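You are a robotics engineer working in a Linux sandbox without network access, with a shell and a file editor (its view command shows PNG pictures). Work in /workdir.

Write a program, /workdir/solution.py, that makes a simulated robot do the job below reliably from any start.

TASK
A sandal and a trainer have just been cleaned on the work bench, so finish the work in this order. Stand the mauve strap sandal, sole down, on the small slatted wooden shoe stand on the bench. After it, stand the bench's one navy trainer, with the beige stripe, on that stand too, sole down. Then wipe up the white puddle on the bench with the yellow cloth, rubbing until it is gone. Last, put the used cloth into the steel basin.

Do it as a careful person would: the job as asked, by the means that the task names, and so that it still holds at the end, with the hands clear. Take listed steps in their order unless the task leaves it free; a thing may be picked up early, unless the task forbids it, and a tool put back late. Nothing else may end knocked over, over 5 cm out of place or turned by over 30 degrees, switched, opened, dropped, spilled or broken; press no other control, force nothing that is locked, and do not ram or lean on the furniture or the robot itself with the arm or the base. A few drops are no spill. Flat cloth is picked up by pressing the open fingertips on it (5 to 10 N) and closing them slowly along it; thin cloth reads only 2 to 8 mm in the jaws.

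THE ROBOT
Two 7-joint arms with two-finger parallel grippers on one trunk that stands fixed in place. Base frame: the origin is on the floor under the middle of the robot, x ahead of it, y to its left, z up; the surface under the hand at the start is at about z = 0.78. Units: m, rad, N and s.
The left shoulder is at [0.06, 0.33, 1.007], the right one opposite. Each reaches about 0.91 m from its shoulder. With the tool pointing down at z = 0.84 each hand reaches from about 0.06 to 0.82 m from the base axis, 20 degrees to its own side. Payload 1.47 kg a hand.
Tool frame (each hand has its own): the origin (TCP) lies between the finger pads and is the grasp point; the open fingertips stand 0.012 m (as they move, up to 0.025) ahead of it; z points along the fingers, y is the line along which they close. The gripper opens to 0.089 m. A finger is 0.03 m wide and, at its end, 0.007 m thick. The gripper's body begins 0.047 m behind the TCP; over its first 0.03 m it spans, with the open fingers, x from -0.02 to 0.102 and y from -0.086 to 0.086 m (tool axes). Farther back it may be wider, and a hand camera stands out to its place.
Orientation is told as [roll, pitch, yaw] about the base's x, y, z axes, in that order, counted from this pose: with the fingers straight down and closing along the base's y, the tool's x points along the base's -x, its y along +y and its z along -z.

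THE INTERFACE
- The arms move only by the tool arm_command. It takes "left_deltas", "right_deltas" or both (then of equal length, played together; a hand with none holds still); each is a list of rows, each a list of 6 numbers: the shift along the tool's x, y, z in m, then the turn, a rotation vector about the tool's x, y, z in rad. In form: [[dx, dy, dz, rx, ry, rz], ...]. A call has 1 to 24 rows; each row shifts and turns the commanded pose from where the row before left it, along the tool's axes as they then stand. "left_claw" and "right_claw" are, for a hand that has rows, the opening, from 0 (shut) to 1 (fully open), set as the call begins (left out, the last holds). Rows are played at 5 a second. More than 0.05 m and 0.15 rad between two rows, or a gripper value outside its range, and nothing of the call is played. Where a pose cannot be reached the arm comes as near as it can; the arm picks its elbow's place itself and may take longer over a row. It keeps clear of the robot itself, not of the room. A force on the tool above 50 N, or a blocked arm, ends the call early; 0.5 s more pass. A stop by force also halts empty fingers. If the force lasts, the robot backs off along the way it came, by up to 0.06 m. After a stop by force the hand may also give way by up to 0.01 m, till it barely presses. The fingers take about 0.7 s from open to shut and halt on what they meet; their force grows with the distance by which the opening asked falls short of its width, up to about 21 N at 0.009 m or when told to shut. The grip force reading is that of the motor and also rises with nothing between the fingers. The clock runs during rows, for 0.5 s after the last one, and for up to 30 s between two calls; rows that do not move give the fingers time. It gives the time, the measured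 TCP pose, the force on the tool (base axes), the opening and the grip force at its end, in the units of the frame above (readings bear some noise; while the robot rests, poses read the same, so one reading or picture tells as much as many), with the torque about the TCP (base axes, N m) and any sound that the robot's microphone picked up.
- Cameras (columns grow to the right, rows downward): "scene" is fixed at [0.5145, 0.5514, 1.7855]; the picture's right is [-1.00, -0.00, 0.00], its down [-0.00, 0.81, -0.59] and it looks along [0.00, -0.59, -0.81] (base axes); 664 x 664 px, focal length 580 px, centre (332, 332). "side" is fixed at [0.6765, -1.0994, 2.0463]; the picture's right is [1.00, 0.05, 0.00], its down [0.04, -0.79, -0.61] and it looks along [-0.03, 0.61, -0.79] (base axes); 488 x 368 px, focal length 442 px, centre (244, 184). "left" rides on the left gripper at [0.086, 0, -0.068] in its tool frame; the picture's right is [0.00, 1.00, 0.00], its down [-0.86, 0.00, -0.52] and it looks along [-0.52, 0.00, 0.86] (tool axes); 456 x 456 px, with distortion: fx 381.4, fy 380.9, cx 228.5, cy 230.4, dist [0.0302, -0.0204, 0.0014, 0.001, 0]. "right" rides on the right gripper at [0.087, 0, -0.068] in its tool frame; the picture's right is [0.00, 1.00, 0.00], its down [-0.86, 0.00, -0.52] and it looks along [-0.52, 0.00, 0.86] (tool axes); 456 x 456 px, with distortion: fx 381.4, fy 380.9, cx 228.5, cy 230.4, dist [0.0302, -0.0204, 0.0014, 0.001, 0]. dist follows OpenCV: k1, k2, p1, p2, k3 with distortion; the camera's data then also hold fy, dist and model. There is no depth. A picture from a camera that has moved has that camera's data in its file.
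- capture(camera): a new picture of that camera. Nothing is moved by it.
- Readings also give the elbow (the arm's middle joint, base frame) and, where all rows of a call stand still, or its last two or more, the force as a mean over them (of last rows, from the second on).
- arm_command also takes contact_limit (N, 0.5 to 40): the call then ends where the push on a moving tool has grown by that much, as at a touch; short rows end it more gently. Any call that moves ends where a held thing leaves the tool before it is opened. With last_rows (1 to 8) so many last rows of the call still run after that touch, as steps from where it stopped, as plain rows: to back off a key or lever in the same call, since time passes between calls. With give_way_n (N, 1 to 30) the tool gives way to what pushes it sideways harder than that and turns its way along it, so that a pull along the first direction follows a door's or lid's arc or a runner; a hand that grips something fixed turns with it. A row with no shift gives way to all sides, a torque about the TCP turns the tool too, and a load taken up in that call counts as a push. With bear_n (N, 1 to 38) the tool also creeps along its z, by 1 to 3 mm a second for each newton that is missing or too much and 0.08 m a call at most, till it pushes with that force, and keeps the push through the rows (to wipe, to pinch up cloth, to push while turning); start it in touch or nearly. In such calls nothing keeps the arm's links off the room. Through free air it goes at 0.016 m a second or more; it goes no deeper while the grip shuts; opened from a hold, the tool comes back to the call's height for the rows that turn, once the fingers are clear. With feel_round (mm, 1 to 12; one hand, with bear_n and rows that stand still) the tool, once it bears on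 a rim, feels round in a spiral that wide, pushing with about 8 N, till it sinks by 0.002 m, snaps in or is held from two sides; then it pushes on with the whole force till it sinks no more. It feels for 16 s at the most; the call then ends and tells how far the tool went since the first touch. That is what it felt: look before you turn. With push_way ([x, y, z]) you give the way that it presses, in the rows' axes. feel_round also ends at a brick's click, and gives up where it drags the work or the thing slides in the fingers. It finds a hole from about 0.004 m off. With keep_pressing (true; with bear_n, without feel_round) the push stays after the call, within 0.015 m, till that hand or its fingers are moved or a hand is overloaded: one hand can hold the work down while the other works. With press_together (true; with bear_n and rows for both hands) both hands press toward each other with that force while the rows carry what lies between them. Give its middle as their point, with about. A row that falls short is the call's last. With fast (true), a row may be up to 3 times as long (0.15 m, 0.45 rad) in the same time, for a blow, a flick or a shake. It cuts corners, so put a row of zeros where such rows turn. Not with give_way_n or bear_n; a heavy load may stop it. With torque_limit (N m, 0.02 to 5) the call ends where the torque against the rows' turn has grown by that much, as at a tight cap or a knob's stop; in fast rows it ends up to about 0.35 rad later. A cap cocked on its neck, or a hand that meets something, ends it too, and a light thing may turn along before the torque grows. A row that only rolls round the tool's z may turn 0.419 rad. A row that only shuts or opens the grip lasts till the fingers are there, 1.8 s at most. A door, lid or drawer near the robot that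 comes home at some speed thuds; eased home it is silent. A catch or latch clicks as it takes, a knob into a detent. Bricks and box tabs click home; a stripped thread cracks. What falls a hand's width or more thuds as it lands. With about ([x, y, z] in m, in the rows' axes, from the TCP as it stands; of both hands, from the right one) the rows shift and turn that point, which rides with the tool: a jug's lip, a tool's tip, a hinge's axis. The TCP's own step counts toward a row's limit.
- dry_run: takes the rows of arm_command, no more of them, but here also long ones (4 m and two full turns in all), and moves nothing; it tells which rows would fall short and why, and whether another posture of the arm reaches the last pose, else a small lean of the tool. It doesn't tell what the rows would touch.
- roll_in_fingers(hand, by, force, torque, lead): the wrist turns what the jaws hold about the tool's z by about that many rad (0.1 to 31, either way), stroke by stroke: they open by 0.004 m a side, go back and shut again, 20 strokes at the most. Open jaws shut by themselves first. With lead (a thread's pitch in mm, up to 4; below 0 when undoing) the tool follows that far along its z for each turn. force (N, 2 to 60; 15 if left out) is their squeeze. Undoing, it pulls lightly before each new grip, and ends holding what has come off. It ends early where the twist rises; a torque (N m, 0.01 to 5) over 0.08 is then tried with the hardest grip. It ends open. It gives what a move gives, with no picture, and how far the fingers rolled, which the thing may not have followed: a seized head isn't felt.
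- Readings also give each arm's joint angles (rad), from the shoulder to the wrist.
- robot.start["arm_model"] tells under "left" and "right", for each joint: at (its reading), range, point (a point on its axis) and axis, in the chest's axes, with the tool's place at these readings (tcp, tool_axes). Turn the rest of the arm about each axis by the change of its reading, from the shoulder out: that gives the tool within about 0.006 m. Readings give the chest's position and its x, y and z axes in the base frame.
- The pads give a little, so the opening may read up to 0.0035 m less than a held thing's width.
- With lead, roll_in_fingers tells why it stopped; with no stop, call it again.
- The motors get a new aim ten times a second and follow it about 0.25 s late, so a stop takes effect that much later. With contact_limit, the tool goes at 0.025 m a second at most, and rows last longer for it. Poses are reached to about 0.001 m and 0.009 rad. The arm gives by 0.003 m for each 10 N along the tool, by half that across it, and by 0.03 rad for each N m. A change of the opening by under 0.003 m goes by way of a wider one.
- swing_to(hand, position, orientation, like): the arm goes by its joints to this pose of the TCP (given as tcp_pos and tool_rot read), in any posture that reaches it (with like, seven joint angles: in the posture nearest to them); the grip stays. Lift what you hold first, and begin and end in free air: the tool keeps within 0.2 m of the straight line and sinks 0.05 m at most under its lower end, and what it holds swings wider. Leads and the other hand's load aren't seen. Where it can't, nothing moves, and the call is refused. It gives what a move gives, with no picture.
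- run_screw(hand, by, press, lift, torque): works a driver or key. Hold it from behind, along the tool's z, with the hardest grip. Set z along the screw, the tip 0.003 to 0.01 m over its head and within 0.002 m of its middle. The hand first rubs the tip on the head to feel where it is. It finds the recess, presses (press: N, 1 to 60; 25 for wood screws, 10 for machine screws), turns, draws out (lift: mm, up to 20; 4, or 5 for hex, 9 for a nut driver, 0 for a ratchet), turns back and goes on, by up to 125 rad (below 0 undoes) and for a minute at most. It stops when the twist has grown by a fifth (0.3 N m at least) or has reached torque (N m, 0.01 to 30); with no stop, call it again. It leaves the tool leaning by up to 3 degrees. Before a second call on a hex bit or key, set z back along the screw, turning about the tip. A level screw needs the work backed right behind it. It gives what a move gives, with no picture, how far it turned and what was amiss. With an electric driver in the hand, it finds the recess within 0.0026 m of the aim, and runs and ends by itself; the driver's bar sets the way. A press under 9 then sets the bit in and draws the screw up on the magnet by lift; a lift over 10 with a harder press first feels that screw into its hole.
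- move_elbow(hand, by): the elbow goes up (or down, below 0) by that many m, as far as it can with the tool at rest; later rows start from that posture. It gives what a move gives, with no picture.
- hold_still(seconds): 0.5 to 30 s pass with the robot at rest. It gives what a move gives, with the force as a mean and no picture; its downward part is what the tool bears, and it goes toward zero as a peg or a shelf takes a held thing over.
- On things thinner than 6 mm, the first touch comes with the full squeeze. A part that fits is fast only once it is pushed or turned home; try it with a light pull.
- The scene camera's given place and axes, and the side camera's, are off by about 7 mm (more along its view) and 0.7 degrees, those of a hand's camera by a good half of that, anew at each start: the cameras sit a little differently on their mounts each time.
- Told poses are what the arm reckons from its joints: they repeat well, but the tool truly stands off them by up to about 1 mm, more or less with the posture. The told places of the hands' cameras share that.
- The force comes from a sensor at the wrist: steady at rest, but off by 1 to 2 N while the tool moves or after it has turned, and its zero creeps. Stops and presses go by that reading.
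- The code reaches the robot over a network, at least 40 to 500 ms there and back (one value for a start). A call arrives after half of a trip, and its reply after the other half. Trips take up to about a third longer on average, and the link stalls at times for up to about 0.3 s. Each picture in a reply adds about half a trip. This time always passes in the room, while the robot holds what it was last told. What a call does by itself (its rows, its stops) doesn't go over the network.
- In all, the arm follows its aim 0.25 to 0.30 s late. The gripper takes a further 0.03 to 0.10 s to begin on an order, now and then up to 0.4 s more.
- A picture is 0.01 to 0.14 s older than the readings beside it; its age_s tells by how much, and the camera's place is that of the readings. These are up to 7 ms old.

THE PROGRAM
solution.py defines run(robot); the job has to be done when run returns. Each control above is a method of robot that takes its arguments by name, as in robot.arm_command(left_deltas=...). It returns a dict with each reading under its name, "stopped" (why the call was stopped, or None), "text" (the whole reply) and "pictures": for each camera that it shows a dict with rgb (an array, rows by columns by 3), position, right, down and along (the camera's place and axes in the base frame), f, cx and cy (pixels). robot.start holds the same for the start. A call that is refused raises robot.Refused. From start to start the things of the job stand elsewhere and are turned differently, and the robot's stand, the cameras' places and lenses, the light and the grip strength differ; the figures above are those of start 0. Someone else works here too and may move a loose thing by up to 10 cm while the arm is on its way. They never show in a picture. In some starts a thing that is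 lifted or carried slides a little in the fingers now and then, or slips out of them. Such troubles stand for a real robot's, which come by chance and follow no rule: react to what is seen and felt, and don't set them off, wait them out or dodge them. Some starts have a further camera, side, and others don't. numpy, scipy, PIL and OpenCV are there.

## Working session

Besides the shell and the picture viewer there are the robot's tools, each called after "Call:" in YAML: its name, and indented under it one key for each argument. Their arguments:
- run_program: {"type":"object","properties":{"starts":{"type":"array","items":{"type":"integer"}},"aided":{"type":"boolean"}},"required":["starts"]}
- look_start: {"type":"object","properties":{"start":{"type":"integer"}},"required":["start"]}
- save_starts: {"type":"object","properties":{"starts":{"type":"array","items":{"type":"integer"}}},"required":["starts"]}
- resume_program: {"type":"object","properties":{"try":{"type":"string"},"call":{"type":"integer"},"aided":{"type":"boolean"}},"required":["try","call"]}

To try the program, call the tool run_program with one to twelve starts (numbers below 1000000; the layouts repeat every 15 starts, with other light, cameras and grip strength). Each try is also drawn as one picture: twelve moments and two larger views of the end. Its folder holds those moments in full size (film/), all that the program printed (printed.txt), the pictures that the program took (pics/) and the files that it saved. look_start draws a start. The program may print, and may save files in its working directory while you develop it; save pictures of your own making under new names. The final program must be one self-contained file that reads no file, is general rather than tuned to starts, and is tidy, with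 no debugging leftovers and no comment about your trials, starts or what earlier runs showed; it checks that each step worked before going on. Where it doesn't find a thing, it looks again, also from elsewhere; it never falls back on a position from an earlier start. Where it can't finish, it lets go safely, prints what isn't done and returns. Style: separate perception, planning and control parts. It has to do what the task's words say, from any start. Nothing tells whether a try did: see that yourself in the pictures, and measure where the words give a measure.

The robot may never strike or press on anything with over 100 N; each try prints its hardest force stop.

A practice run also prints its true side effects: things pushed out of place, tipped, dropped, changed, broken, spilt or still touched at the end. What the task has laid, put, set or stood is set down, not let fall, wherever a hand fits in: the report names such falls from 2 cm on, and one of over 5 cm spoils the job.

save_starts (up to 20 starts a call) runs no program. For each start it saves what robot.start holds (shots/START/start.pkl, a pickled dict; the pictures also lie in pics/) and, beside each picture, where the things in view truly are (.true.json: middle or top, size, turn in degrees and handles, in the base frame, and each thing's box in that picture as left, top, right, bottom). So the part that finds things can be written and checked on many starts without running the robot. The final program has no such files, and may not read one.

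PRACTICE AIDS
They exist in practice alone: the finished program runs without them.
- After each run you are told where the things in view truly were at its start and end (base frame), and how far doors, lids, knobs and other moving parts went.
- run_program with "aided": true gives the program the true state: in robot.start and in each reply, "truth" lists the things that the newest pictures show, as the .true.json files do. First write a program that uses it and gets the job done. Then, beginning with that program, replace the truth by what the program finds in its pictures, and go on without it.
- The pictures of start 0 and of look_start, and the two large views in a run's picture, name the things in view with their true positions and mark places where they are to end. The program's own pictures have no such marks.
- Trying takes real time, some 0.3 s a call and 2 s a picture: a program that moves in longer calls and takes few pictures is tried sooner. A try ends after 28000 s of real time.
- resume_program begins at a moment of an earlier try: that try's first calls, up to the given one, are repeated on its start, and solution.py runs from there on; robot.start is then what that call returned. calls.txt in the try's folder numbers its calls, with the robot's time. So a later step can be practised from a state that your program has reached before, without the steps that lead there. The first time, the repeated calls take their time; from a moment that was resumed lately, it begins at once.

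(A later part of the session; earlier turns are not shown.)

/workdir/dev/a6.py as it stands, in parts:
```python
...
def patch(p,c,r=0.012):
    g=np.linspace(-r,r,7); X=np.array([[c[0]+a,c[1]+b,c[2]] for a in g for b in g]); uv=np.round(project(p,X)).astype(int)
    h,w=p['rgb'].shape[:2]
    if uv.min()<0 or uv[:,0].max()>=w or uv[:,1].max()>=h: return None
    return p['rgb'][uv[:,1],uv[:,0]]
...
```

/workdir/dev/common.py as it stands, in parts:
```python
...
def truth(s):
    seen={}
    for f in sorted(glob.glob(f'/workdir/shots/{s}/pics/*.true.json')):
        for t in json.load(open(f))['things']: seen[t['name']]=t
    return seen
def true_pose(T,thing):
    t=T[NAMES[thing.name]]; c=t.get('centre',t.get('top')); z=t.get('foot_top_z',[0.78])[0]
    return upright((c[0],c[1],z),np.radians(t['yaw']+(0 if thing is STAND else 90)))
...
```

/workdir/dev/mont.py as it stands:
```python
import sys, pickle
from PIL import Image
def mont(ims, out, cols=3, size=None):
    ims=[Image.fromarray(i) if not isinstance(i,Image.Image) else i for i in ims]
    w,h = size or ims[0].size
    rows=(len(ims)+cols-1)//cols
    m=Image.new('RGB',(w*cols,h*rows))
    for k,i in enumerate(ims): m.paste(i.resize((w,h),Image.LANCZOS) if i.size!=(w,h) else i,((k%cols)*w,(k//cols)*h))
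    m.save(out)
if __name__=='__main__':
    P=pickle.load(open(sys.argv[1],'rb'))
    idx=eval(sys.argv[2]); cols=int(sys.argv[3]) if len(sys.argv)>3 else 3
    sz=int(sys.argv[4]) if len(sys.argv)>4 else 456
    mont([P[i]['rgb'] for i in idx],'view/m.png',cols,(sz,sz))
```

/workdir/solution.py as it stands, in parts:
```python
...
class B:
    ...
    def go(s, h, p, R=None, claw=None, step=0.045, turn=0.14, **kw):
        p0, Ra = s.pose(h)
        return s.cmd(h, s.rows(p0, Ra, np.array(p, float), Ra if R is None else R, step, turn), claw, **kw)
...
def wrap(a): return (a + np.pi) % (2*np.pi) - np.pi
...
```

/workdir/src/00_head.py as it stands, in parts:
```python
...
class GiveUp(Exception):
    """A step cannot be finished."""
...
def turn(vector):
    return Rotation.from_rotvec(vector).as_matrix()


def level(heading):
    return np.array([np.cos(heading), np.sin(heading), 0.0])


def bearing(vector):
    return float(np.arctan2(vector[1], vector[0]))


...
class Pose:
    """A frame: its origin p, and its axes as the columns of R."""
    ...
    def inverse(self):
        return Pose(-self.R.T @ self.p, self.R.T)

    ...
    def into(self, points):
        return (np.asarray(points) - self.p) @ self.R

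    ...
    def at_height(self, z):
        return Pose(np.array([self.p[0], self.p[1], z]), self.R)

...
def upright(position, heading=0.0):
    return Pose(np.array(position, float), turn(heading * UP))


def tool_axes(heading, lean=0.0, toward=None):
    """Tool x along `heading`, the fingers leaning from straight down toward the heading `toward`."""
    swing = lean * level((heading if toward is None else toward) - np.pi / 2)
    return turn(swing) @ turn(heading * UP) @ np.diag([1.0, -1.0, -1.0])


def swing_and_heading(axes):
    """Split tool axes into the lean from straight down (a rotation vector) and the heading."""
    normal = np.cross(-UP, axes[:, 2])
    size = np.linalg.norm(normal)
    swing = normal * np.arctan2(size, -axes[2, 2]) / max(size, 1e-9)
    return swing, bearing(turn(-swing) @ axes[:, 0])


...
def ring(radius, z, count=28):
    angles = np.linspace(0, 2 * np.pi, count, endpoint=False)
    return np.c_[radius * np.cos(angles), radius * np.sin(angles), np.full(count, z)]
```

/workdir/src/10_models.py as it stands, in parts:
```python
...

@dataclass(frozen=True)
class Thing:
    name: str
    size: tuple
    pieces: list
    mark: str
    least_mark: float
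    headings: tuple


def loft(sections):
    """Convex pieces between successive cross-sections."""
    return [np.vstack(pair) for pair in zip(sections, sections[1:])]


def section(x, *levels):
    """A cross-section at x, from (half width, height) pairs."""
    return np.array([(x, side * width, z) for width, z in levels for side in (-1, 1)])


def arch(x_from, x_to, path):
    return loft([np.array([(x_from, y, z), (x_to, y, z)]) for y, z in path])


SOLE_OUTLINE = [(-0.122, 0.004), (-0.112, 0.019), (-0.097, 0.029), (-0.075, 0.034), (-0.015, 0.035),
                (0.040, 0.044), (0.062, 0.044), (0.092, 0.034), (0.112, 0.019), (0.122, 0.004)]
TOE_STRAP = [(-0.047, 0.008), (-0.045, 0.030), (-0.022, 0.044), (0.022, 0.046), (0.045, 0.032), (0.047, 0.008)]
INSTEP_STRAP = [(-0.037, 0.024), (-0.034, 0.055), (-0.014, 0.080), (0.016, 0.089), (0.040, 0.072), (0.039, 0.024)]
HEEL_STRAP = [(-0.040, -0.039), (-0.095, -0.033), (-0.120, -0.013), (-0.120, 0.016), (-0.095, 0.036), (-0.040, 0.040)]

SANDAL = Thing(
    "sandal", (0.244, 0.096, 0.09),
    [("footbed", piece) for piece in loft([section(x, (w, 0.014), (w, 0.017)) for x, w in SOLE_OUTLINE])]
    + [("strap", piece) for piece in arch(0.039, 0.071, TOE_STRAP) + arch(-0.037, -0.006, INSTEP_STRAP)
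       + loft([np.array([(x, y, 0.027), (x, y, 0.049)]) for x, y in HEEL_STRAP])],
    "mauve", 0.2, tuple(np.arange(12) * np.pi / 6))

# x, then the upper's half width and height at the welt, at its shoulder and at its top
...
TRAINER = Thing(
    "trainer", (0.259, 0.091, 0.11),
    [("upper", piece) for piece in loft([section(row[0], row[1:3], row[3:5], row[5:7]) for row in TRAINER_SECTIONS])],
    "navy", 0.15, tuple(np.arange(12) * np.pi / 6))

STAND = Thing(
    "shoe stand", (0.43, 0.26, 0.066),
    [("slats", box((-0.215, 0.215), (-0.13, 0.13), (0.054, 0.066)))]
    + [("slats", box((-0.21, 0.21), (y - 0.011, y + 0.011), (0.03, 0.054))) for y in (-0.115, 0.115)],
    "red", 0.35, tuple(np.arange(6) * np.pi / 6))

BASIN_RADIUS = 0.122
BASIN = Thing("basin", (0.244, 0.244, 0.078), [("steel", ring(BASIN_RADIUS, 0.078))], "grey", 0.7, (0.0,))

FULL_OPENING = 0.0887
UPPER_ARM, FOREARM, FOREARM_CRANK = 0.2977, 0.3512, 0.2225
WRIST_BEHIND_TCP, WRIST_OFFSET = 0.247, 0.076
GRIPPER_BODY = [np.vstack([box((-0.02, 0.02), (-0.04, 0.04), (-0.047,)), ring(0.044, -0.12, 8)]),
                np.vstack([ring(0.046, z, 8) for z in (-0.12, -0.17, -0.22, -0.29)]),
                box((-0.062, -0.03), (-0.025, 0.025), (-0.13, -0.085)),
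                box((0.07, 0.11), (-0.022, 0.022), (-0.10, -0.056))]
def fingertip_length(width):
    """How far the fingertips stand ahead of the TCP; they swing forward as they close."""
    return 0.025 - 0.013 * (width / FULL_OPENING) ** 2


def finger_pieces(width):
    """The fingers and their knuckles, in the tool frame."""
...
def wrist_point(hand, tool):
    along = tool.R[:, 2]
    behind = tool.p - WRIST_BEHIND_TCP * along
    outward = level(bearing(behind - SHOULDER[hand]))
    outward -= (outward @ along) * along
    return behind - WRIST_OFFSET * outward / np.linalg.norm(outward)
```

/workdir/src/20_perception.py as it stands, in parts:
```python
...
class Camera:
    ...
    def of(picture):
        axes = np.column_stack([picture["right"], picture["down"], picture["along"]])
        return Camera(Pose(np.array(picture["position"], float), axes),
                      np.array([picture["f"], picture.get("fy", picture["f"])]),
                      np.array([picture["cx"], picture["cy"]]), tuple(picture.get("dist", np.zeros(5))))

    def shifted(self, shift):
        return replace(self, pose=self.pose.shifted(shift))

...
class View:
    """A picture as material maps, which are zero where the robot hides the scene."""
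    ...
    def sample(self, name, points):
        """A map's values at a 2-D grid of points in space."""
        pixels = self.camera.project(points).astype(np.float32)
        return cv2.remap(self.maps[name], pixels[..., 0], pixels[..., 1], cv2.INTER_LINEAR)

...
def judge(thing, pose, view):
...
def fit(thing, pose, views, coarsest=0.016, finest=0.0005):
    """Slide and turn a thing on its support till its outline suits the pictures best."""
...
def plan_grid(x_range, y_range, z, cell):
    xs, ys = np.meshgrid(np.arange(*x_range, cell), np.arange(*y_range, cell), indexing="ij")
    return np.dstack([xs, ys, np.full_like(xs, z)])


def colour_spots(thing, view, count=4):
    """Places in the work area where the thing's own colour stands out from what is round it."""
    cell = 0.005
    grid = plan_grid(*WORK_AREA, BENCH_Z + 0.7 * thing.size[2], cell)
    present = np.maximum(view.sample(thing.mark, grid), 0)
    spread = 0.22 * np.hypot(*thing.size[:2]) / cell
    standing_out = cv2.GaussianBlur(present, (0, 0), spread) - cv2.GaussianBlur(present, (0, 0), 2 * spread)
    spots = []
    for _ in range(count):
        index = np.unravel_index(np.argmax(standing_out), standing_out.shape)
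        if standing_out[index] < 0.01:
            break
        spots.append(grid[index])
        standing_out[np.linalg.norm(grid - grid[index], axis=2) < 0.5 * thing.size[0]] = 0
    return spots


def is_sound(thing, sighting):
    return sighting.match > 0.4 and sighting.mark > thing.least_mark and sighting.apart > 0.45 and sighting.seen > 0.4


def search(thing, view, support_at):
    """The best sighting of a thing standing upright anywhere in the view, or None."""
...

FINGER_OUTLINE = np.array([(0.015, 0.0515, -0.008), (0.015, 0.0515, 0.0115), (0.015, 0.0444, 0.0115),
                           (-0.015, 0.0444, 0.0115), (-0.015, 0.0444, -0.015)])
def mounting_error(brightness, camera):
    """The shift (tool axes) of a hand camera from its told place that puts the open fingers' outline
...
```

```bash
cd /workdir; python3 -c "
import pickle
for i in range(0,20,2):
    s=pickle.load(open(f'shots/{i}/start.pkl','rb')); print(i,s['left_joint angles'],s['left_tool_rot'],s['right_joint angles'],s['right_tool_rot'])
"
python3 - <<'EOF'
s=open('/workdir/src/20_perception.py').read()
s=s.replace('''    standing_out = cv2.GaussianBlur(present, (0, 0), spread) - cv2.GaussianBlur(present, (0, 0), 2 * spread)
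''','''    bench = np.maximum(np.maximum(view.sample("wood", grid), view.sample("red", grid)), 0)
    standing_out = cv2.GaussianBlur(present, (0, 0), spread) - cv2.GaussianBlur(present, (0, 0), 2 * spread)
    standing_out *= cv2.GaussianBlur(bench, (0, 0), 2 * spread)
''').replace("if standing_out[index] < 0.01:","if standing_out[index] < 0.003:").replace("sighting.apart > 0.45","sighting.apart > 0.55")
s=s.replace('''FINGER_OUTLINE = ''','''@dataclass(frozen=True)
class Patch:
    """A region of one colour: its most inward point, its outline and its area."""
    heart: np.ndarray
    outline: np.ndarray
    area: float
    on_wood: float


def patches(view, name, z, cell=0.002):
    """The regions that look like a material, as laid on the level z, the largest first."""
    grid = plan_grid(*WORK_AREA, z, cell)
    mask = cv2.morphologyEx((view.sample(name, grid) > 0).astype(np.uint8), cv2.MORPH_OPEN, np.ones((3, 3), np.uint8))
    wood = np.maximum(view.sample("wood", grid), view.sample("red", grid)) > 0
    found = []
    for contour in cv2.findContours(mask, cv2.RETR_EXTERNAL, cv2.CHAIN_APPROX_NONE)[0]:
        if cv2.contourArea(contour) * cell ** 2 < 1e-4:
            continue
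        region = cv2.drawContours(np.zeros_like(mask), [contour], -1, 1, -1)
        border = cv2.dilate(region, np.ones((9, 9), np.uint8)) > cv2.dilate(region, np.ones((3, 3), np.uint8))
        depth = cv2.GaussianBlur(cv2.distanceTransform(region, cv2.DIST_L2, 5), (0, 0), 3)
        found.append(Patch(grid[np.unravel_index(np.argmax(depth), depth.shape)], grid[contour[:, 0, 1], contour[:, 0, 0]],
                           float((region & mask).sum()) * cell ** 2, float(wood[border].mean())))
    return sorted(found, key=lambda patch: -patch.area)


def find_cloth(view, z=BENCH_Z + 0.025):
    return next((patch for patch in patches(view, "yellow", z) if patch.area > 0.003), None)


def find_puddle(view, occupied):
    """The largest white patch that has bare bench round it and is not part of a known thing."""
    return next((patch for patch in patches(view, "white", BENCH_Z)
                 if 0.002 < patch.area < 0.03 and patch.on_wood > 0.6 and not occupied(patch.heart)), None)


FINGER_OUTLINE = ''')
s+='''
def robot_outline(rig, camera_name):
    """Convex pieces, in the base frame, of the robot's parts that this camera may have in view."""
    pieces = []
    cube = box(*[(-0.055, 0.055)] * 3)
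    for hand in HANDS:
        tool = rig.tool(hand)
        pieces += [tool.out(piece) for piece in finger_pieces(rig.width(hand))]
        if camera_name != hand:
            pieces += [tool.out(piece) for piece in GRIPPER_BODY]
        if camera_name not in HANDS:
            joints = [SHOULDER[hand] - 0.3 * UP, SHOULDER[hand], rig.elbow(hand), wrist_point(hand, tool),
                      tool.out((0, 0, -WRIST_BEHIND_TCP))]
            pieces += [np.vstack([a + cube, b + cube]) for a, b in zip(joints, joints[1:])]
    return pieces


class Eyes:
    """Takes pictures, and corrects each camera's told place."""

    def __init__(self, robot, rig):
        self.robot, self.rig = robot, rig
        self.fixed = [name for name in ("scene", "side") if name in robot.start["pictures"]]
        self.bias = {name: np.zeros(3) for name in self.fixed}
        self.mount = {hand: np.zeros(3) for hand in HANDS}
        self.finger_pictures = {hand: [] for hand in HANDS}
        for hand in HANDS:
            if hand in robot.start["pictures"]:
                self.calibrate_hand(hand, robot.start["pictures"][hand])

    def calibrate_hand(self, hand, picture):
        if self.rig.width(hand) > FULL_OPENING - 0.001 and len(self.finger_pictures[hand]) < 4:
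            self.finger_pictures[hand].append(np.log(picture["rgb"][..., 0].astype(np.float32) + 8))
            camera = Camera.of(picture)
            camera = replace(camera, pose=self.rig.tool(hand).inverse() @ camera.pose)
            self.mount[hand] = mounting_error(np.mean(self.finger_pictures[hand], axis=0), camera)

    def look(self, name):
        picture = self.robot.capture(camera=name)["pictures"][name]
        if name in HANDS:
            self.calibrate_hand(name, picture)
            shift = self.rig.tool(name).R @ self.mount[name]
        else:
            shift = self.bias[name]
        return View(picture["rgb"], Camera.of(picture).shifted(shift), robot_outline(self.rig, name))

'''
open('/workdir/src/20_perception.py','w').write(s)
EOF
cat > src/30_planning.py <<'EOF'

# ======================================================================== planning

TRAVEL_Z = BENCH_Z + 0.23
HOVER = 0.075
LONGEST_REACH = 0.636
HAND_CAMERA = np.array([0.086, 0.0, -0.068])
HAND_CAMERA_AXIS = np.array([-0.518, 0.0, 0.855])


@dataclass(frozen=True)
class Grip:
    """Where a shoe is held, in its frame, with the fingers closing across it.
    `leans` gives the allowed leans of the tool, toward its own x, for x along the toe and along the heel.
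    `sag` is how much lower than at rest the shoe's lowest point hangs when carried."""
    point: tuple
    leans: tuple
    widths: tuple
    sag: float

    def tools(self):
        for heading, leans in zip((0.0, np.pi), self.leans):
            for lean in np.radians(leans):
                yield Pose(np.array(self.point), tool_axes(heading, lean)), abs(lean)


STRAP_PINCH = Grip((-0.022, 0.002, 0.068), ((-10, 0, 10, 20, 30, 40), (0, 10, 20, 30, 40)), (0.0015, 0.02), 0.045)
TRAINER_WAIST = Grip((-0.012, 0.0, 0.061), ((-10, 0, 10, 20, 26), (12, 20, 30)), (0.07, 0.086), 0.005)


def posture(hand, tool):
    """With the elbow up: the wrist's distance from the shoulder, its bend, the tool's lean out
    of the arm's plane, its twist, and the elbow's height."""
    wrist = wrist_point(hand, tool) - SHOULDER[hand]
    span, azimuth = np.linalg.norm(wrist), bearing(wrist)
    rise = np.arctan2(wrist[2], np.hypot(*wrist[:2]))
    slope = rise - np.arccos(np.clip((span ** 2 + FOREARM ** 2 - UPPER_ARM ** 2) / (2 * span * FOREARM), -1, 1))
    along = tool.R[:, 2]
    bend = slope - FOREARM_CRANK + np.pi / 2 - np.arctan2(along @ level(azimuth), -along[2])
    sideways = abs(np.arcsin(along @ level(azimuth + np.pi / 2)))
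    twist = wrap(swing_and_heading(tool.R)[1] - azimuth)
    return span, bend, sideways, twist, SHOULDER[hand][2] + wrist[2] - FOREARM * np.sin(slope)


def strain(hand, tool):
    """0 for an easy pose, more toward the arm's limits, infinite beyond them."""
    span, bend, sideways, twist, _ = posture(hand, tool)
    from_axis = np.linalg.norm((wrist_point(hand, tool) - SHOULDER[hand])[:2])
    if span > LONGEST_REACH or from_axis < 0.12 or bend < 0.15 + 0.5 * sideways or abs(twist) > 2.6:
        return np.inf
    return (max(0, span - 0.59) / 0.046) ** 2 + max(0, abs(twist) - 1.8) + 2 * max(0, 0.5 + sideways - bend) \
        + 10 * max(0, 0.2 - from_axis)


def path(hand, start, end, step, start_twist=None):
    """Tool poses on the straight way from start to end, turning the way that the wrist allows."""
    (swing0, heading0), (swing1, _) = swing_and_heading(start.R), swing_and_heading(end.R)
    azimuth0, azimuth1 = (bearing(wrist_point(hand, pose) - SHOULDER[hand]) for pose in (start, end))
    near = azimuth0 + (posture(hand, start)[3] if start_twist is None else start_twist)
    heading0 = near + wrap(heading0 - near)
    heading1 = azimuth0 + wrap(azimuth1 - azimuth0) + posture(hand, end)[3]
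    rotation = abs(heading1 - heading0) + np.linalg.norm(swing1 - swing0)
    count = int(max(1, np.ceil(np.linalg.norm(end.p - start.p) / step), np.ceil(rotation / min(0.13, 3.3 * step))))
    return [Pose(start.p + t * (end.p - start.p),
                 turn(swing0 + t * (swing1 - swing0)) @ tool_axes(heading0 + t * (heading1 - heading0)))
            for t in np.arange(1, count + 1) / count]


def park_pose(hand):
    azimuth = np.radians(72 if hand == "left" else -72)
    return Pose(SHOULDER[hand] + 0.38 * level(azimuth) + 0.08 * UP, tool_axes(azimuth))


def view_pose(hand, target, distance):
    """A pose from which the hand's camera sees the target, as nearly from above as is easy."""
    azimuth = bearing(target - SHOULDER[hand])
    options = []
    for lean, back in product(np.radians(np.arange(0, 70, 6)), (0.0, 0.05, 0.1, 0.2, 0.3)):
        axes = tool_axes(azimuth, lean)
        tool = Pose(target - axes @ (distance * HAND_CAMERA_AXIS + HAND_CAMERA) - back * level(azimuth), axes)
        tool = tool.at_height(max(tool.p[2], TRAVEL_Z))
        options.append((2 * strain(hand, tool) + abs(lean - 0.56) + 8 * back, tool))
    cost, tool = min(options, key=lambda option: option[0])
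    return tool if np.isfinite(cost) else None


def footprint(thing, pose):
    """Points along the edge of the area that a thing covers."""
    length, width = thing.size[0] / 2, thing.size[1] / 2
    sides = box(np.linspace(-0.8 * length, 0.8 * length, 5), (-width, width), (0,))
    return pose.out(np.vstack([sides, box((-length, length), (0,), (0,))]))


def distance_to(thing, pose, points, flat=False):
    """Signed distance of each point from a thing's bounding shape, or from its plan if `flat`."""
    local = pose.into(points)
    if thing is BASIN:
        beyond = np.hypot(local[..., :1], local[..., 1:2]) - BASIN_RADIUS
    else:
        beyond = np.abs(local[..., :2]) - np.array(thing.size[:2]) / 2
    if not flat:
        beyond = np.concatenate([beyond, local[..., 2:] - thing.size[2]], axis=-1)
    return np.linalg.norm(np.maximum(beyond, 0), axis=-1) + np.minimum(beyond.max(axis=-1), 0)


def gripper_points(width):
    return np.vstack(GRIPPER_BODY + finger_pieces(width))


def clearance(points, obstacles, flat=False):
    return min((distance_to(thing, pose, points, flat).min() for thing, pose in obstacles), default=1.0)


def crowding(gap, wanted):
    """0 while a gap is as wide as wanted, steeply more below that."""
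    return (max(0, wanted - gap) / (0.5 * wanted)) ** 2


def stands_on(stand, shoe, margin=0.0):
    """Whether a shoe is at the stand's top with the length of its sole over the slats."""
    sole = shoe.out(box((-0.09, 0.09), (-0.025, 0.025), (0,)))
    return abs(shoe.p[2] - BENCH_Z - STAND.size[2]) < 0.01 and distance_to(STAND, stand, sole, True).max() < -margin


def stand_slots(stand):
    """Poses for a shoe across the stand, each with a cost for being off its centre line."""
    for along, across, heading, skew in product(np.linspace(-0.14, 0.14, 9), (0, -0.018, 0.018),
                                                (np.pi / 2, -np.pi / 2), (0, -0.15, 0.15)):
        slot = stand @ upright((along, across, STAND.size[2]), heading + skew)
        if abs(along) + 0.13 * abs(skew) < 0.141:
            yield slot, 40 * abs(across) + 3 * abs(skew)


@dataclass(frozen=True)
class Transfer:
    """`hold` is the tool in the shoe's frame, `slot` the shoe's place in the stand's frame."""
    hand: str
    hold: Pose
    slot: Pose
    cost: float


def carry_height(shoe, grip, start, end, hand, hold, obstacles):
    """The height of the tool at which the carried shoe clears the clutter and all that it passes over."""
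    swept = np.vstack([footprint(shoe, tool @ hold.inverse()) for tool in path(hand, start, end, 0.05)])
    tops = [pose.p[2] + thing.size[2] + 0.015 for thing, pose in obstacles
            if distance_to(thing, pose, swept, True).min() < 0.015]
    return max([BENCH_Z + 0.1] + tops) + grip.sag + hold.p[2]


def plan_transfer(shoe, grip, pose, stand, others, hands=HANDS, leave_room=False):
    """The easiest way to take a shoe from `pose` to a free place on the stand, or None."""
    obstacles = others + [(STAND, stand)]
    fingers = gripper_points(FULL_OPENING)
    slots = []
    for slot, cost in stand_slots(stand):
        gap = clearance(footprint(shoe, slot), [(t, p) for t, p in others if p.p[2] > BENCH_Z + 0.03], True)
        if gap > 0.025:
            room = 12 * (0.14 - abs(stand.into(slot.p)[0])) if leave_room else 0
            slots.append((slot, cost + room + crowding(gap, 0.06) + 1.5 * np.linalg.norm(slot.p - pose.p)))
    options = []
    for hand, (hold, lean) in product(hands, grip.tools()):
        pick = pose @ hold
        pick_cost = strain(hand, pick) + strain(hand, pick.shifted((0.1 + grip.sag) * UP)) + 1.2 * lean \
            + crowding(clearance(pick.out(fingers), obstacles), 0.015)
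        if not np.isfinite(pick_cost):
            continue
        for slot, slot_cost in slots:
            place = slot @ hold
            cost = pick_cost + slot_cost + strain(hand, place.shifted(0.08 * UP))
            if np.isfinite(cost):
                cost += strain(hand, place) + crowding(clearance(place.out(fingers), others), 0.02) \
                    + 0.3 * abs(posture(hand, place)[3] - posture(hand, pick)[3])
                options.append(Transfer(hand, hold, stand.inverse() @ slot, cost))
    finished = []
    for option in sorted(options, key=lambda o: o.cost)[:40]:
        pick, place = pose @ option.hold, stand @ option.slot @ option.hold
        height = carry_height(shoe, grip, pick, place, option.hand, option.hold, obstacles)
        way = path(option.hand, pick.at_height(height), place.at_height(height), 0.08)
        cost = option.cost + 10 * (height - place.p[2]) + 0.3 * max(strain(option.hand, tool) for tool in way)
        finished.append(replace(option, cost=cost))
    return min((o for o in finished if np.isfinite(o.cost)), key=lambda o: o.cost, default=None)


def way_out(shoe, pose, stand):
    """A small level shift that frees a shoe which lies against the stand."""
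    edge = footprint(shoe, pose)
    if pose.p[2] > BENCH_Z + 0.03 or distance_to(STAND, stand, edge, True).min() > 0.015:
        return np.zeros(3)
    shifts = [0.015 * level(stand.heading + quarter * np.pi / 2) for quarter in range(4)]
    return max(shifts, key=lambda shift: distance_to(STAND, stand, edge + shift, True).min())


def plan_press(hand, points, width, obstacles, lift, square=False):
    """Tool axes with which the fingertips can press on all of `points`, and the cost of that.
    With `square` both open fingertips meet the surface together."""
    azimuth = bearing(np.mean(points, axis=0) - SHOULDER[hand])
    gripper = gripper_points(width)
    options = []
    for twist, lean in product(np.radians(np.arange(-135, 136, 15)), np.radians((0, 8, 16, 24, 32))):
        axes = tool_axes(azimuth + twist, lean, None if square else azimuth)
        tools = [Pose(point - fingertip_length(width) * axes[:, 2], axes) for point in points]
        cost = max(strain(hand, tool.shifted(z * UP)) for tool in tools for z in (0, lift)) + 3 * lean + 0.1 * abs(twist)
        if np.isfinite(cost):
            cost += crowding(min(clearance(tool.out(gripper), obstacles) for tool in tools), 0.02)
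        options.append((cost, axes))
    return min(options, key=lambda option: option[0])


def wiping_strokes(outline, margin, crosswise, stand, obstacles):
    """The corners of back-and-forth strokes over an outline, kept a little off the obstacles."""
    frame = upright(outline.mean(axis=0), stand.heading + (np.pi / 2 if crosswise else 0))
    local = frame.into(outline)
    low, high = local.min(axis=0) - margin, local.max(axis=0) + margin
    corners = []
    for index, y in enumerate(np.linspace(low[1], high[1], int(np.ceil((high[1] - low[1]) / 0.025)) + 1)):
        lane = frame.out(box(np.linspace(low[0], high[0], 30), (y,), (0,)))
        lane = [point for point in lane if clearance(point, obstacles, True) > 0.04]
        corners += [lane[0], lane[-1]][::1 if index % 2 else -1] if lane else []
    return np.array(corners)


def plan_drop(hand, basin):
    """The pose over the basin, and the lowest pose in it, from which to let the cloth go."""
    azimuth = bearing(basin.p - SHOULDER[hand])
    gripper = gripper_points(0.6 * FULL_OPENING)
    options = []
    for lean, short in product(np.radians(np.arange(0, 56, 5)), (0.0, 0.01, 0.02, 0.035)):
        axes = tool_axes(azimuth, lean)
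        tool = Pose(basin.p - short * level(azimuth) - 0.02 * axes[:, 2], axes)
        local = basin.into(tool.out(gripper))
        wall = np.interp(np.hypot(local[:, 0], local[:, 1]), (0.05, 0.095), (0.02, BASIN.size[2] + 0.012))
        low = tool.shifted((wall - local[:, 2]).max() * UP)
        high = tool.at_height(BENCH_Z + 0.27)
        options.append((strain(hand, low) + strain(hand, high) + 2 * lean + 40 * short, high, low))
    return min(options, key=lambda option: option[0])


def detour(start, end, stand):
    """Points to pass on the way so that a hanging cloth goes round the stand, not over it."""
    corners = stand.out(box((-0.31, 0.31), (-0.22, 0.22), (0,)))
    routes = [[]] + [[np.array([*corner[:2], end[2]])] for corner in corners if corner[0] < stand.p[0]]

    def cost(route):
        stops = [start] + route + [end]
        points = np.vstack([np.linspace(a, b, 15) for a, b in zip(stops, stops[1:])])
        length = np.linalg.norm(np.diff(points, axis=0), axis=1)
        return length.sum() + 60 * length @ np.maximum(0, 0.07 - distance_to(STAND, stand, points[1:], True))
    return min(routes, key=cost)

EOF
cat > src/40_control.py <<'EOF'

# ======================================================================== control

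DONE, TOUCHED, LOST, FAILED = "done", "touched", "lost", "failed"
STILL = [0.0] * 6
MOST_ROWS = 24


def rows_through(start, poses):
    steps = [a.inverse() @ b for a, b in zip([start] + poses, poses)]
    return [[float(v) for v in np.r_[step.p, Rotation.from_matrix(step.R).as_rotvec()]] for step in steps]


class Rig:
    """Moves the arms to poses in the base frame and keeps the latest readings."""

    def __init__(self, robot):
        self.robot = robot
        self.reading = robot.start
        self.aim = {hand: self.tool(hand) for hand in HANDS}
        self.twist_sign = {}
        for hand in HANDS:
            model = robot.start["arm_model"][hand]
            self.twist_sign[hand] = -np.sign(np.dot(model["axis"][-1], model["tool_axes"][2]))

    def tool(self, hand):
        axes = Rotation.from_euler("xyz", self.reading[hand + "_tool_rot"]).as_matrix() @ np.diag([-1.0, 1.0, -1.0])
        return Pose(np.array(self.reading[hand + "_tcp_pos"], float), axes)

    def width(self, hand):
        return self.reading[hand + "_gripper_width"]

    def elbow(self, hand):
        return np.array(self.reading[hand + "_elbow"], float)

    def twist(self, hand):
        return self.twist_sign[hand] * self.reading[hand + "_joint angles"][-1]

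    def play(self, hand, rows, **options):
        self.reading = self.robot.arm_command(**{hand + "_deltas": rows}, **options)
        stopped = self.reading["stopped"] or ""
        if "left the tool" in stopped:
            return LOST
        if "as much as was asked" in stopped:
            return TOUCHED
        return FAILED if stopped or "out of reach" in self.reading["text"] else DONE

    def follow(self, hand, poses, **options):
        """Pass through closely spaced poses and come to rest at the last."""
        rows = rows_through(self.aim[hand], poses) + [STILL]
        outcome = DONE
        while rows and outcome == DONE:
            outcome = self.play(hand, rows[:MOST_ROWS], **options)
            rows = rows[MOST_ROWS:]
        measured = self.tool(hand)
        on_aim = outcome == DONE and np.linalg.norm(measured.p - poses[-1].p) < 0.003 and "bear_n" not in options
        self.aim[hand] = poses[-1] if on_aim else measured
        return outcome

    def move(self, hand, *targets, step=0.04, **options):
        """Go by straight lines through the targets, `step` a row."""
        poses, twist = [], self.twist(hand)
        for start, target in zip((self.aim[hand],) + targets, targets):
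            poses += path(hand, start, target, step, twist)
            twist = None
        return self.follow(hand, poses, **options)

    def grip(self, hand, opening, **options):
        outcome = self.play(hand, [STILL] * (6 if options else 1), **{hand + "_claw": opening}, **options)
        if options or outcome != DONE:
            self.aim[hand] = self.tool(hand)
        return outcome

    def raise_elbow(self, hand):
        droop = posture(hand, self.aim[hand])[4] - self.elbow(hand)[2]
        if droop > 0.015:
            self.reading = self.robot.move_elbow(hand=hand, by=float(droop))
            self.aim[hand] = self.tool(hand)

    def travel(self, hand, target):
        """Take the empty hand up, across at a safe height, and to the target."""
        here = self.aim[hand]
        stops = [here.at_height(TRAVEL_Z)] if here.p[2] < TRAVEL_Z - 0.01 else []
        outcome = self.move(hand, *stops, target.at_height(max(target.p[2], TRAVEL_Z)), step=0.045)
        self.raise_elbow(hand)
        if outcome == DONE and target.p[2] < TRAVEL_Z:
            outcome = self.move(hand, target, step=0.025)
        return outcome

    def park(self, hand):
        if np.linalg.norm(self.aim[hand].p - park_pose(hand).p) > 0.02:
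            self.travel(hand, park_pose(hand))

    def press_along(self, hand, points, force, step):
        """Slide the tool through level points while it presses down on what is under it."""
        poses, here = [], self.aim[hand]
        for point in points:
            poses += path(hand, here, Pose(point, here.R).at_height(here.p[2]), step)
            here = poses[-1]
        return self.follow(hand, poses, bear_n=force, push_way=[float(v) for v in -UP @ here.R])

EOF
cat > src/50_job.py <<'EOF'

# ======================================================================== the job

ATTEMPTS = 6
GRIPS = {SANDAL.name: STRAP_PINCH, TRAINER.name: TRAINER_WAIST}
THINGS = {thing.name: thing for thing in (STAND, SANDAL, TRAINER, BASIN)}


def note(*words):
    pass


class Job:
    def __init__(self, robot):
        self.rig = Rig(robot)
        self.eyes = Eyes(robot, self.rig)
        self.poses = {}

    # ---- keeping track of the things

    @property
    def stand(self):
        return self.poses[STAND.name]

    def known(self, *left_out):
        return [(thing, self.poses[name]) for name, thing in THINGS.items()
                if name in self.poses and all(thing is not other for other in left_out)]

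    def supports(self, thing):
        def support_at(spot):
            if thing.name not in GRIPS:
                return [BENCH_Z]
            outside = distance_to(STAND, self.stand, spot, True)
            return [BENCH_Z] * bool(outside > -0.06) + [BENCH_Z + STAND.size[2]] * bool(outside < 0.06)
        return support_at

    def use(self, hand):
        self.rig.park(HANDS[hand == "left"])

    def nearer_hand(self, point):
        return min(HANDS, key=lambda hand: np.linalg.norm(point - SHOULDER[hand]))

    def look_down(self, hand, target, distance):
        pose = view_pose(hand, target, distance)
        if pose is not None:
            self.use(hand)
            self.rig.travel(hand, pose)
        return self.eyes.look(hand)

    def views_all_round(self):
        """Ever more views of the bench: fixed cameras, again with the arms aside, then the hands' cameras."""
        if any(np.linalg.norm(self.rig.aim[hand].p - park_pose(hand).p) > 0.02 for hand in HANDS):
            yield self.eyes.look("scene")
        for hand in HANDS:
            self.rig.park(hand)
        for name in self.eyes.fixed:
            yield self.eyes.look(name)
        for x, y in product((0.45, 0.75), (0.55, 0.2, -0.15, -0.5)):
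            target = np.array([x, y, BENCH_Z])
            yield self.look_down(self.nearer_hand(target), target, 0.48)

    def find(self, name, detect):
        for view in self.views_all_round():
            found = detect(view)
            if found is not None:
                return found
        raise GiveUp(f"the {name} is nowhere to be seen")

    def sight(self, thing, view):
        """See a thing in a view, first where it last was, and remember its pose."""
        sighting = None
        if thing.name in self.poses:
            sighting = judge(thing, fit(thing, self.poses[thing.name], [view]), view)
        if sighting is None or not is_sound(thing, sighting) or sighting.match < thing.good_match:
            sighting = search(thing, view, self.supports(thing))
        if sighting is not None:
            self.poses[thing.name] = sighting.pose
        note("sight", thing, sighting)
        return sighting

    def locate(self, thing):
        return self.find(thing.name, lambda view: self.sight(thing, view)).pose

    def inspect(self, thing, hand):
        """Measure a thing closely with a hand's camera."""
        pose = self.poses[thing.name]
        return self.sight(thing, self.look_down(hand, pose.p + 0.5 * thing.size[2] * UP, 0.13 + 0.8 * thing.size[0]))

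    def survey(self):
        for hand in HANDS:
            self.rig.park(hand)
        self.locate(STAND)
        scene = self.eyes.look("scene")
        rough = self.sight(STAND, scene)
        close = self.inspect(STAND, "left")
        if rough is not None and close is not None and np.linalg.norm(close.pose.p - rough.pose.p) < 0.06:
            self.eyes.bias["scene"] = close.pose.p - rough.pose.p
            scene.camera = scene.camera.shifted(self.eyes.bias["scene"])
        for thing in (SANDAL, TRAINER, BASIN):
            self.sight(thing, scene)

    def recheck(self, thing):
        """Notice with the scene camera if a large thing has been moved; tells whether it has."""
        view, before = self.eyes.look("scene"), self.poses[thing.name]
        now = fit(thing, before, [view], 0.032, 0.001)
        moved = np.abs(footprint(thing, now) - footprint(thing, before)).max() > 0.035 \
            and is_sound(thing, judge(thing, now, view))
        note("recheck", thing, judge(thing, now, view), moved)
        if moved:
            self.poses[thing.name] = now
        return moved

    # ---- the shoes

    def plan_shoe(self, shoe, hands):
        return plan_transfer(shoe, GRIPS[shoe.name], self.poses[shoe.name], self.stand, self.known(shoe, STAND),
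                             hands, leave_room=shoe is SANDAL)

    def hover_over(self, shoe):
        """Bring a hand just over the shoe and confirm that it is still there. Gives the plan, or None."""
        self.locate(shoe)
        plan = self.plan_shoe(shoe, HANDS)
        hand = plan.hand if plan else self.nearer_hand(self.poses[shoe.name].p)
        if self.inspect(shoe, hand) is None:
            return None
        plan = self.plan_shoe(shoe, (hand,)) or self.plan_shoe(shoe, HANDS)
        note("plan", plan)
        if plan is None:
            return None
        self.use(plan.hand)
        expected = self.poses[shoe.name]
        if self.rig.travel(plan.hand, (expected @ plan.hold).shifted(HOVER * UP)) != DONE:
            return None
        view = self.eyes.look(plan.hand)
        sighting = judge(shoe, fit(shoe, expected, [view], 0.008), view)
        note("hover", shoe, sighting)
        if sighting.match < shoe.good_match or np.abs(footprint(shoe, sighting.pose) - footprint(shoe, expected)).max() > 0.012:
            return None
        self.poses[shoe.name] = sighting.pose
        return plan

    def holds(self, hand, grip):
        return grip.widths[0] < self.rig.width(hand) < grip.widths[1]

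    def pick_up(self, shoe, plan):
        rig, hand, grip, pose = self.rig, plan.hand, GRIPS[shoe.name], self.poses[shoe.name]
        pick = pose @ plan.hold
        rig.move(hand, pick.shifted((HOVER - 0.02) * UP), step=0.02)
        if rig.move(hand, pick, step=0.01, contact_limit=5) != DONE:
            return False
        rig.grip(hand, 0.0)
        if not self.holds(hand, grip):
            return False
        freed = pick.shifted(way_out(shoe, pose, self.stand) + 0.008 * UP)
        return rig.move(hand, freed, freed.shifted(0.03 * UP), step=0.012) == DONE and self.holds(hand, grip)

    def carry_and_set_down(self, shoe, plan):
        rig, hand, grip = self.rig, plan.hand, GRIPS[shoe.name]
        for _ in range(3):
            here, place = rig.aim[hand], self.stand @ plan.slot @ plan.hold
            height = carry_height(shoe, grip, here, place, hand, plan.hold, self.known(shoe))
            outcome = rig.move(hand, here.at_height(height), place.at_height(height),
                               place.shifted((grip.sag + 0.015) * UP), step=0.025)
            if outcome != DONE or not self.holds(hand, grip):
                return False
            if not self.recheck(STAND):
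                break
        outcome = rig.move(hand, place.shifted(-0.004 * UP), step=0.01, contact_limit=5)
        self.poses[shoe.name] = self.stand @ plan.slot
        return outcome in (DONE, TOUCHED) and self.holds(hand, grip)

    def let_go(self, hand, lower=False):
        """Open the hand and rise; with `lower`, first set down whatever it holds where it is."""
        rig = self.rig
        if lower and 0.0015 < rig.width(hand) < FULL_OPENING - 0.002:
            rig.move(hand, rig.aim[hand].at_height(BENCH_Z + 0.05), step=0.01, contact_limit=5)
        rig.grip(hand, 1.0)
        if rig.aim[hand].p[2] < TRAVEL_Z:
            rig.move(hand, rig.aim[hand].at_height(TRAVEL_Z), step=0.025)

    def shelve(self, shoe):
        for _ in range(ATTEMPTS):
            plan = self.hover_over(shoe)
            if plan is None:
                continue
            set_down = self.pick_up(shoe, plan) and self.carry_and_set_down(shoe, plan)
            note("set down", set_down)
            self.let_go(plan.hand, lower=not set_down)
            if set_down:
                sighting = self.inspect(shoe, plan.hand)
                if sighting is not None and stands_on(self.stand, sighting.pose):
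                    return
        raise GiveUp(f"the {shoe.name} could not be stood on the stand")

    # ---- the cloth

    def occupied(self, point):
        return clearance(point, self.known(), True) < 0.01

    def choose_wiping_hand(self, cloth, puddle):
        def cost(hand):
            return plan_press(hand, [cloth.heart], FULL_OPENING, self.known(), 0.2, True)[0] \
                + plan_press(hand, puddle.outline[::25], 0.0, self.known(), 0.15)[0] + plan_drop(hand, self.poses[BASIN.name])[0]
        return min(HANDS, key=cost)

    def pick_cloth(self, hand):
        rig = self.rig
        for _ in range(ATTEMPTS):
            cloth = self.find("cloth", find_cloth)
            cloth = find_cloth(self.look_down(hand, cloth.heart, 0.32))
            if cloth is None:
                continue
            spot = np.array([*cloth.heart[:2], BENCH_Z])
            cost, axes = plan_press(hand, [spot], FULL_OPENING, self.known(), 0.2, True)
            note("cloth", cloth.heart, cloth.area, cost)
            pick = Pose(spot - fingertip_length(FULL_OPENING) * axes[:, 2], axes)
            if not np.isfinite(cost) or rig.travel(hand, pick.shifted(0.1 * UP)) != DONE:
                continue
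            cloth = find_cloth(self.eyes.look(hand))
            if cloth is None or np.linalg.norm((cloth.heart - spot)[:2]) > 0.03:
                continue
            rig.move(hand, pick.shifted(0.05 * UP), step=0.02)
            rig.move(hand, pick.shifted(-0.005 * UP), step=0.01, contact_limit=4)
            rig.grip(hand, 0.0, bear_n=5)
            if rig.move(hand, rig.aim[hand].shifted(0.16 * UP), step=0.025) == DONE and rig.width(hand) > 0.0015:
                return
            self.let_go(hand)
        raise GiveUp("the cloth could not be picked up")

    def rub(self, hand, outline, margin, crosswise):
        rig = self.rig
        strokes = wiping_strokes(outline, margin, crosswise, self.stand, self.known())
        cost, axes = plan_press(hand, strokes, 0.0, self.known(), 0.15)
        note("rub", cost, len(strokes))
        back = -fingertip_length(0.0) * axes[:, 2]
        first = Pose(outline.mean(axis=0) + back, axes)
        rig.move(hand, first.shifted(0.15 * UP), first.shifted(0.04 * UP), step=0.03)
        rig.move(hand, first.shifted(-0.005 * UP), step=0.01, contact_limit=4)
        rig.press_along(hand, list(strokes + back) + [first.p], 7, 0.02)
        rig.move(hand, rig.aim[hand].shifted(0.2 * UP), step=0.03)

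    def wipe(self):
        puddle = self.find("puddle", lambda view: find_puddle(view, self.occupied))
        self.locate(BASIN)
        hand = self.choose_wiping_hand(self.find("cloth", find_cloth), puddle)
        self.inspect(BASIN, hand)
        puddle = find_puddle(self.look_down(hand, puddle.heart, 0.32), self.occupied) or puddle
        note("puddle", hand, puddle.heart, puddle.area)
        self.pick_cloth(hand)
        for index in range(3):
            self.rub(hand, puddle.outline, -0.015 + 0.015 * index, index % 2)
            self.rig.move(hand, self.rig.aim[hand].shifted(np.array([-0.06, -0.2, 0])))
            self.eyes.look("scene")
        return hand

    def put_away(self, hand):
        rig = self.rig
        cost, high, low = plan_drop(hand, self.poses[BASIN.name])
        note("drop", cost, low.p)
        here = rig.aim[hand]
        rig.move(hand, *[Pose(point, here.R) for point in detour(here.p, high.p, self.stand)], high, step=0.03)
        self.recheck(BASIN)
        rig.move(hand, low, step=0.015, contact_limit=6)
        rig.grip(hand, 0.6)
        rig.move(hand, high, step=0.025)
        rig.grip(hand, 1.0)
        self.inspect(BASIN, hand)
        self.look_down(hand, np.array([self.stand.p[0] - 0.22, self.stand.p[1], BENCH_Z]), 0.3)
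        rig.park(hand)


def run(robot):
    job = Job(robot)
    try:
        job.survey()
        job.shelve(SANDAL)
        job.shelve(TRAINER)
        job.put_away(job.wipe())
    except GiveUp as reason:
        print("Not done:", reason)
EOF
python3 - <<'EOF'
s=open('/workdir/src/10_models.py').read()
s=s.replace("    least_mark: float\n","    least_mark: float\n    good_match: float\n")
s=s.replace('"mauve", 0.2, ','"mauve", 0.2, 0.7, ').replace('"navy", 0.15, ','"navy", 0.15, 0.6, ').replace('"red", 0.35, ','"red", 0.35, 0.5, ').replace('"grey", 0.7, ','"grey", 0.7, 0.9, ')
open('/workdir/src/10_models.py','w').write(s)
EOF
cat > dev/debug_tail.py <<'EOF'

# ---- DEV ONLY
import pickle as _pk, traceback as _tb
_LOG = {'pics': [], 'truth': None, 'rig': None}
_NAMES={'sandal':'mauve sandal','trainer':'navy trainer','shoe stand':'slatted shoe stand','basin':'steel basin'}
def _fmt(w, thing=None):
    if isinstance(w, Thing): return w.name
    if isinstance(w, Sighting):
        s = f'{np.round(w.pose.p,3)} {np.degrees(w.pose.heading):.0f}deg m{w.match:.2f} k{w.mark:.2f} a{w.apart:.2f} s{w.seen:.2f}'
        t = {x['name']: x for x in _LOG['truth'] or []}.get(_NAMES[thing.name]) if thing else None
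        if t:
            c = t.get('centre', t.get('top')); tp = upright((c[0], c[1], t.get('foot_top_z', [0.78])[0]), np.radians(t['yaw'] + (0 if thing is STAND else 90)))
            s += f" ERR {np.round(tp.into(w.pose.p)*1000)} {np.degrees(wrap(w.pose.heading-tp.heading)):.0f} tilt {t.get('tilt')}"
        return s
    if isinstance(w, Transfer):
        sw, hd = swing_and_heading(w.hold.R)
        return f'{w.hand} hold hd {np.degrees(hd):.0f} lean {np.round(np.degrees(sw[1]))} slot {np.round(w.slot.p,3)} {np.degrees(w.slot.heading):.0f} cost {w.cost:.2f}'
    if isinstance(w, np.ndarray): return str(np.round(w, 3))
    if isinstance(w, float): return f'{w:.4f}'
    return str(w)
def note(*words):
    th = next((w for w in words if isinstance(w, Thing)), None)
    print(f"[{_LOG['t']:.0f}]", *[_fmt(w, th) for w in words])
class _Spy:
    def __init__(s, r): s._r = r; s.start = r.start; s.Refused = r.Refused; _LOG['truth'] = r.start.get('truth'); _LOG['t'] = 0; s.last = r.start
    def __getattr__(s, n):
        f = getattr(s._r, n)
        def g(**k):
            o = f(**k)
            if o.get('truth'): _LOG['truth'] = o['truth']
            if 'time' in o: _LOG['t'] = o['time']; s.last = o
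            if n == 'capture':
                p = dict(o['pictures'][k['camera']]); p['cam'] = k['camera']; p['truth'] = o.get('truth')
                p['state'] = {a: v for a, v in s.last.items() if a not in ('pictures', 'arm_model', 'truth', 'text')}
                _LOG['pics'].append(p); print(f"   pic {len(_LOG['pics'])-1} {k['camera']}")
            else:
                h = k.get('hand') or ('left' if 'left_deltas' in k else 'right')
                odd = [f'{a}: {v}' for a, v in o.items() if 'reach' in a or 'short' in a]
                opts = {a: v for a, v in k.items() if 'deltas' not in a and a != 'push_way'}
                if 'time' in o: print(f"      {o['time']:.0f} {n[:4]} {h[0]} {opts or ''} p{o[h+'_tcp_pos']} w{o[h+'_gripper_width']} F{o[h+'_contact_force']} q{o[h+'_joint angles']}", ('STOP ' + o['stopped'][:90]) if o['stopped'] else '', odd or '')
            return o
        return g
_run = run
def run(robot):
    try: _run(_Spy(robot))
    except Exception: print('CRASH', _tb.format_exc())
    _pk.dump(_LOG['pics'], open('pics.pkl', 'wb'))
EOF
cat > dev/build.sh <<'EOF'
#!/bin/bash
cd /workdir; cat src/*.py dev/debug_tail.py $1 > solution.py; python3 -m py_compile solution.py
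EOF
chmod +x dev/build.sh; dev/build.sh
cat > dev/t_plan.py <<'EOF'
from common import *
for s in range(15):
    T=truth(s); st=true_pose(T,STAND); sa=true_pose(T,SANDAL); tr=true_pose(T,TRAINER); ba=true_pose(T,BASIN); t0=time.time()
    f=lambda w: 'None' if w is None else f'{w.hand[0]} hd{np.degrees(swing_and_heading(w.hold.R)[1]):4.0f} ln{np.degrees(swing_and_heading(w.hold.R)[0][1]):4.0f} slot {np.round(w.slot.p[:2],3)} {np.degrees(w.slot.heading):.0f} c{w.cost:.1f}'
    a=plan_transfer(SANDAL,STRAP_PINCH,sa,st,[(TRAINER,tr),(BASIN,ba)],leave_room=True)
    b=plan_transfer(TRAINER,TRAINER_WAIST,tr,st,[(SANDAL,st@a.slot),(BASIN,ba)])
    ob=[(SANDAL,st@a.slot),(TRAINER,st@b.slot),(BASIN,ba),(STAND,st)]
    c=np.array(T['yellow cloth']['centre']); c[2]=BENCH_Z; pud=ring(0.05,0)+st.p+[-0.222,0.01,0]
    w=wiping_strokes(pud,0.015,0,st,ob); g=lambda r:f'{r[0]:.1f} {np.degrees(np.linalg.norm(swing_and_heading(r[1])[0])):.0f} {np.degrees(swing_and_heading(r[1])[1]):.0f}'
    d=plan_drop('right',ba)
    print(s,f(a),'|',f(b),'|',g(plan_press('right',[c],FULL_OPENING,ob,0.2,True)),'|',g(plan_press('right',w,0,ob,0.15)),'|',g((d[0],d[2].R)),np.round(d[2].p-ba.p,3),f'{time.time()-t0:.1f}s')
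EOF
python3 dev/t_plan.py
```

```text
0 [0.829, -0.311, -0.192, 1.773, -0.059, 1.674, -2.503] [0.0, 0.0, 0.0] [1.077, -0.494, -0.398, 1.972, -0.185, 1.628, -2.431] [0.0, 0.001, 0.0]
2 [0.805, -0.194, -0.131, 1.662, -0.024, 1.672, -2.471] [0.0, 0.0, -0.002] [1.29, -0.86, -0.63, 2.033, -0.482, 1.833, -2.429] [-0.002, 0.0, 0.0]
4 [1.114, -0.33, -0.407, 1.981, -0.129, 1.466, -2.402] [0.0, 0.0, 0.0] [1.22, -0.447, -0.482, 1.826, -0.204, 1.714, -2.391] [-0.002, 0.0, -0.002]
6 [1.169, -0.71, -0.443, 2.018, -0.29, 1.775, -2.379] [0.0, 0.0, 0.0] [0.67, -0.206, 0.007, 1.962, 0.002, 1.388, -2.466] [-0.002, 0.001, 0.0]
8 [-0.175, -0.265, -0.55, 1.723, -0.14, 1.644, 2.423] [0.001, 0.0, 0.0] [0.972, -0.314, -0.302, 1.74, -0.093, 1.702, -2.47] [0.0, 0.0, 0.0]
10 [1.126, -0.529, -0.44, 2.07, -0.218, 1.559, -2.4] [0.0, -0.002, 0.0] [1.105, -0.649, -0.435, 2.126, -0.258, 1.618, -2.403] [0.0, 0.0, 0.0]
12 [1.278, -0.688, -0.513, 2.042, -0.321, 1.714, -2.321] [0.0, 0.0, 0.0] [0.852, -0.229, -0.183, 1.693, -0.042, 1.674, -2.473] [0.0, 0.0, 0.0]
14 [0.904, -0.325, -0.241, 1.981, -0.079, 1.478, -2.461] [0.002, 0.0, -0.001] [1.346, -0.663, -0.742, 2.073, -0.429, 1.588, -2.429] [0.0, 0.0, 0.0]
16 [0.541, -0.616, -0.278, 2.157, -0.159, 1.581, -2.829] [0.0, 0.0, 0.0] [0.606, 0.206, 0.136, 1.477, -0.028, 1.459, -2.4] [0.0, 0.0, 0.002]
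18 [0.745, -0.271, 0.073, 1.761, 0.019, 1.649, -2.325] [0.0, 0.0, 0.0] [1.283, -0.88, -0.627, 2.049, -0.485, 1.836, -2.426] [0.002, 0.001, -0.002]
0 l hd 180 ln  10 slot [-0.14  0.  ] -90 c1.7 | r hd   0 ln  -0 slot [0.105 0.   ] 90 c1.9 | 0.1 0 53 | 0.8 8 86 | 0.7 20 -15 [-0.007  0.002  0.045] 1.0s
1 l hd 180 ln  -0 slot [-0.14  0.  ] -90 c1.6 | l hd   0 ln  -0 slot [0.035 0.   ] 90 c1.8 | 0.1 0 52 | 1.3 16 91 | 0.7 20 6 [-0.007 -0.001  0.045] 1.0sTraceback (most recent call last):
  File "/workdir/dev/t_plan.py", line 6, in <module>
    b=plan_transfer(TRAINER,TRAINER_WAIST,tr,st,[(SANDAL,st@a.slot),(BASIN,ba)])
                                                            ^^^^^^
AttributeError: 'NoneType' object has no attribute 'slot'
```

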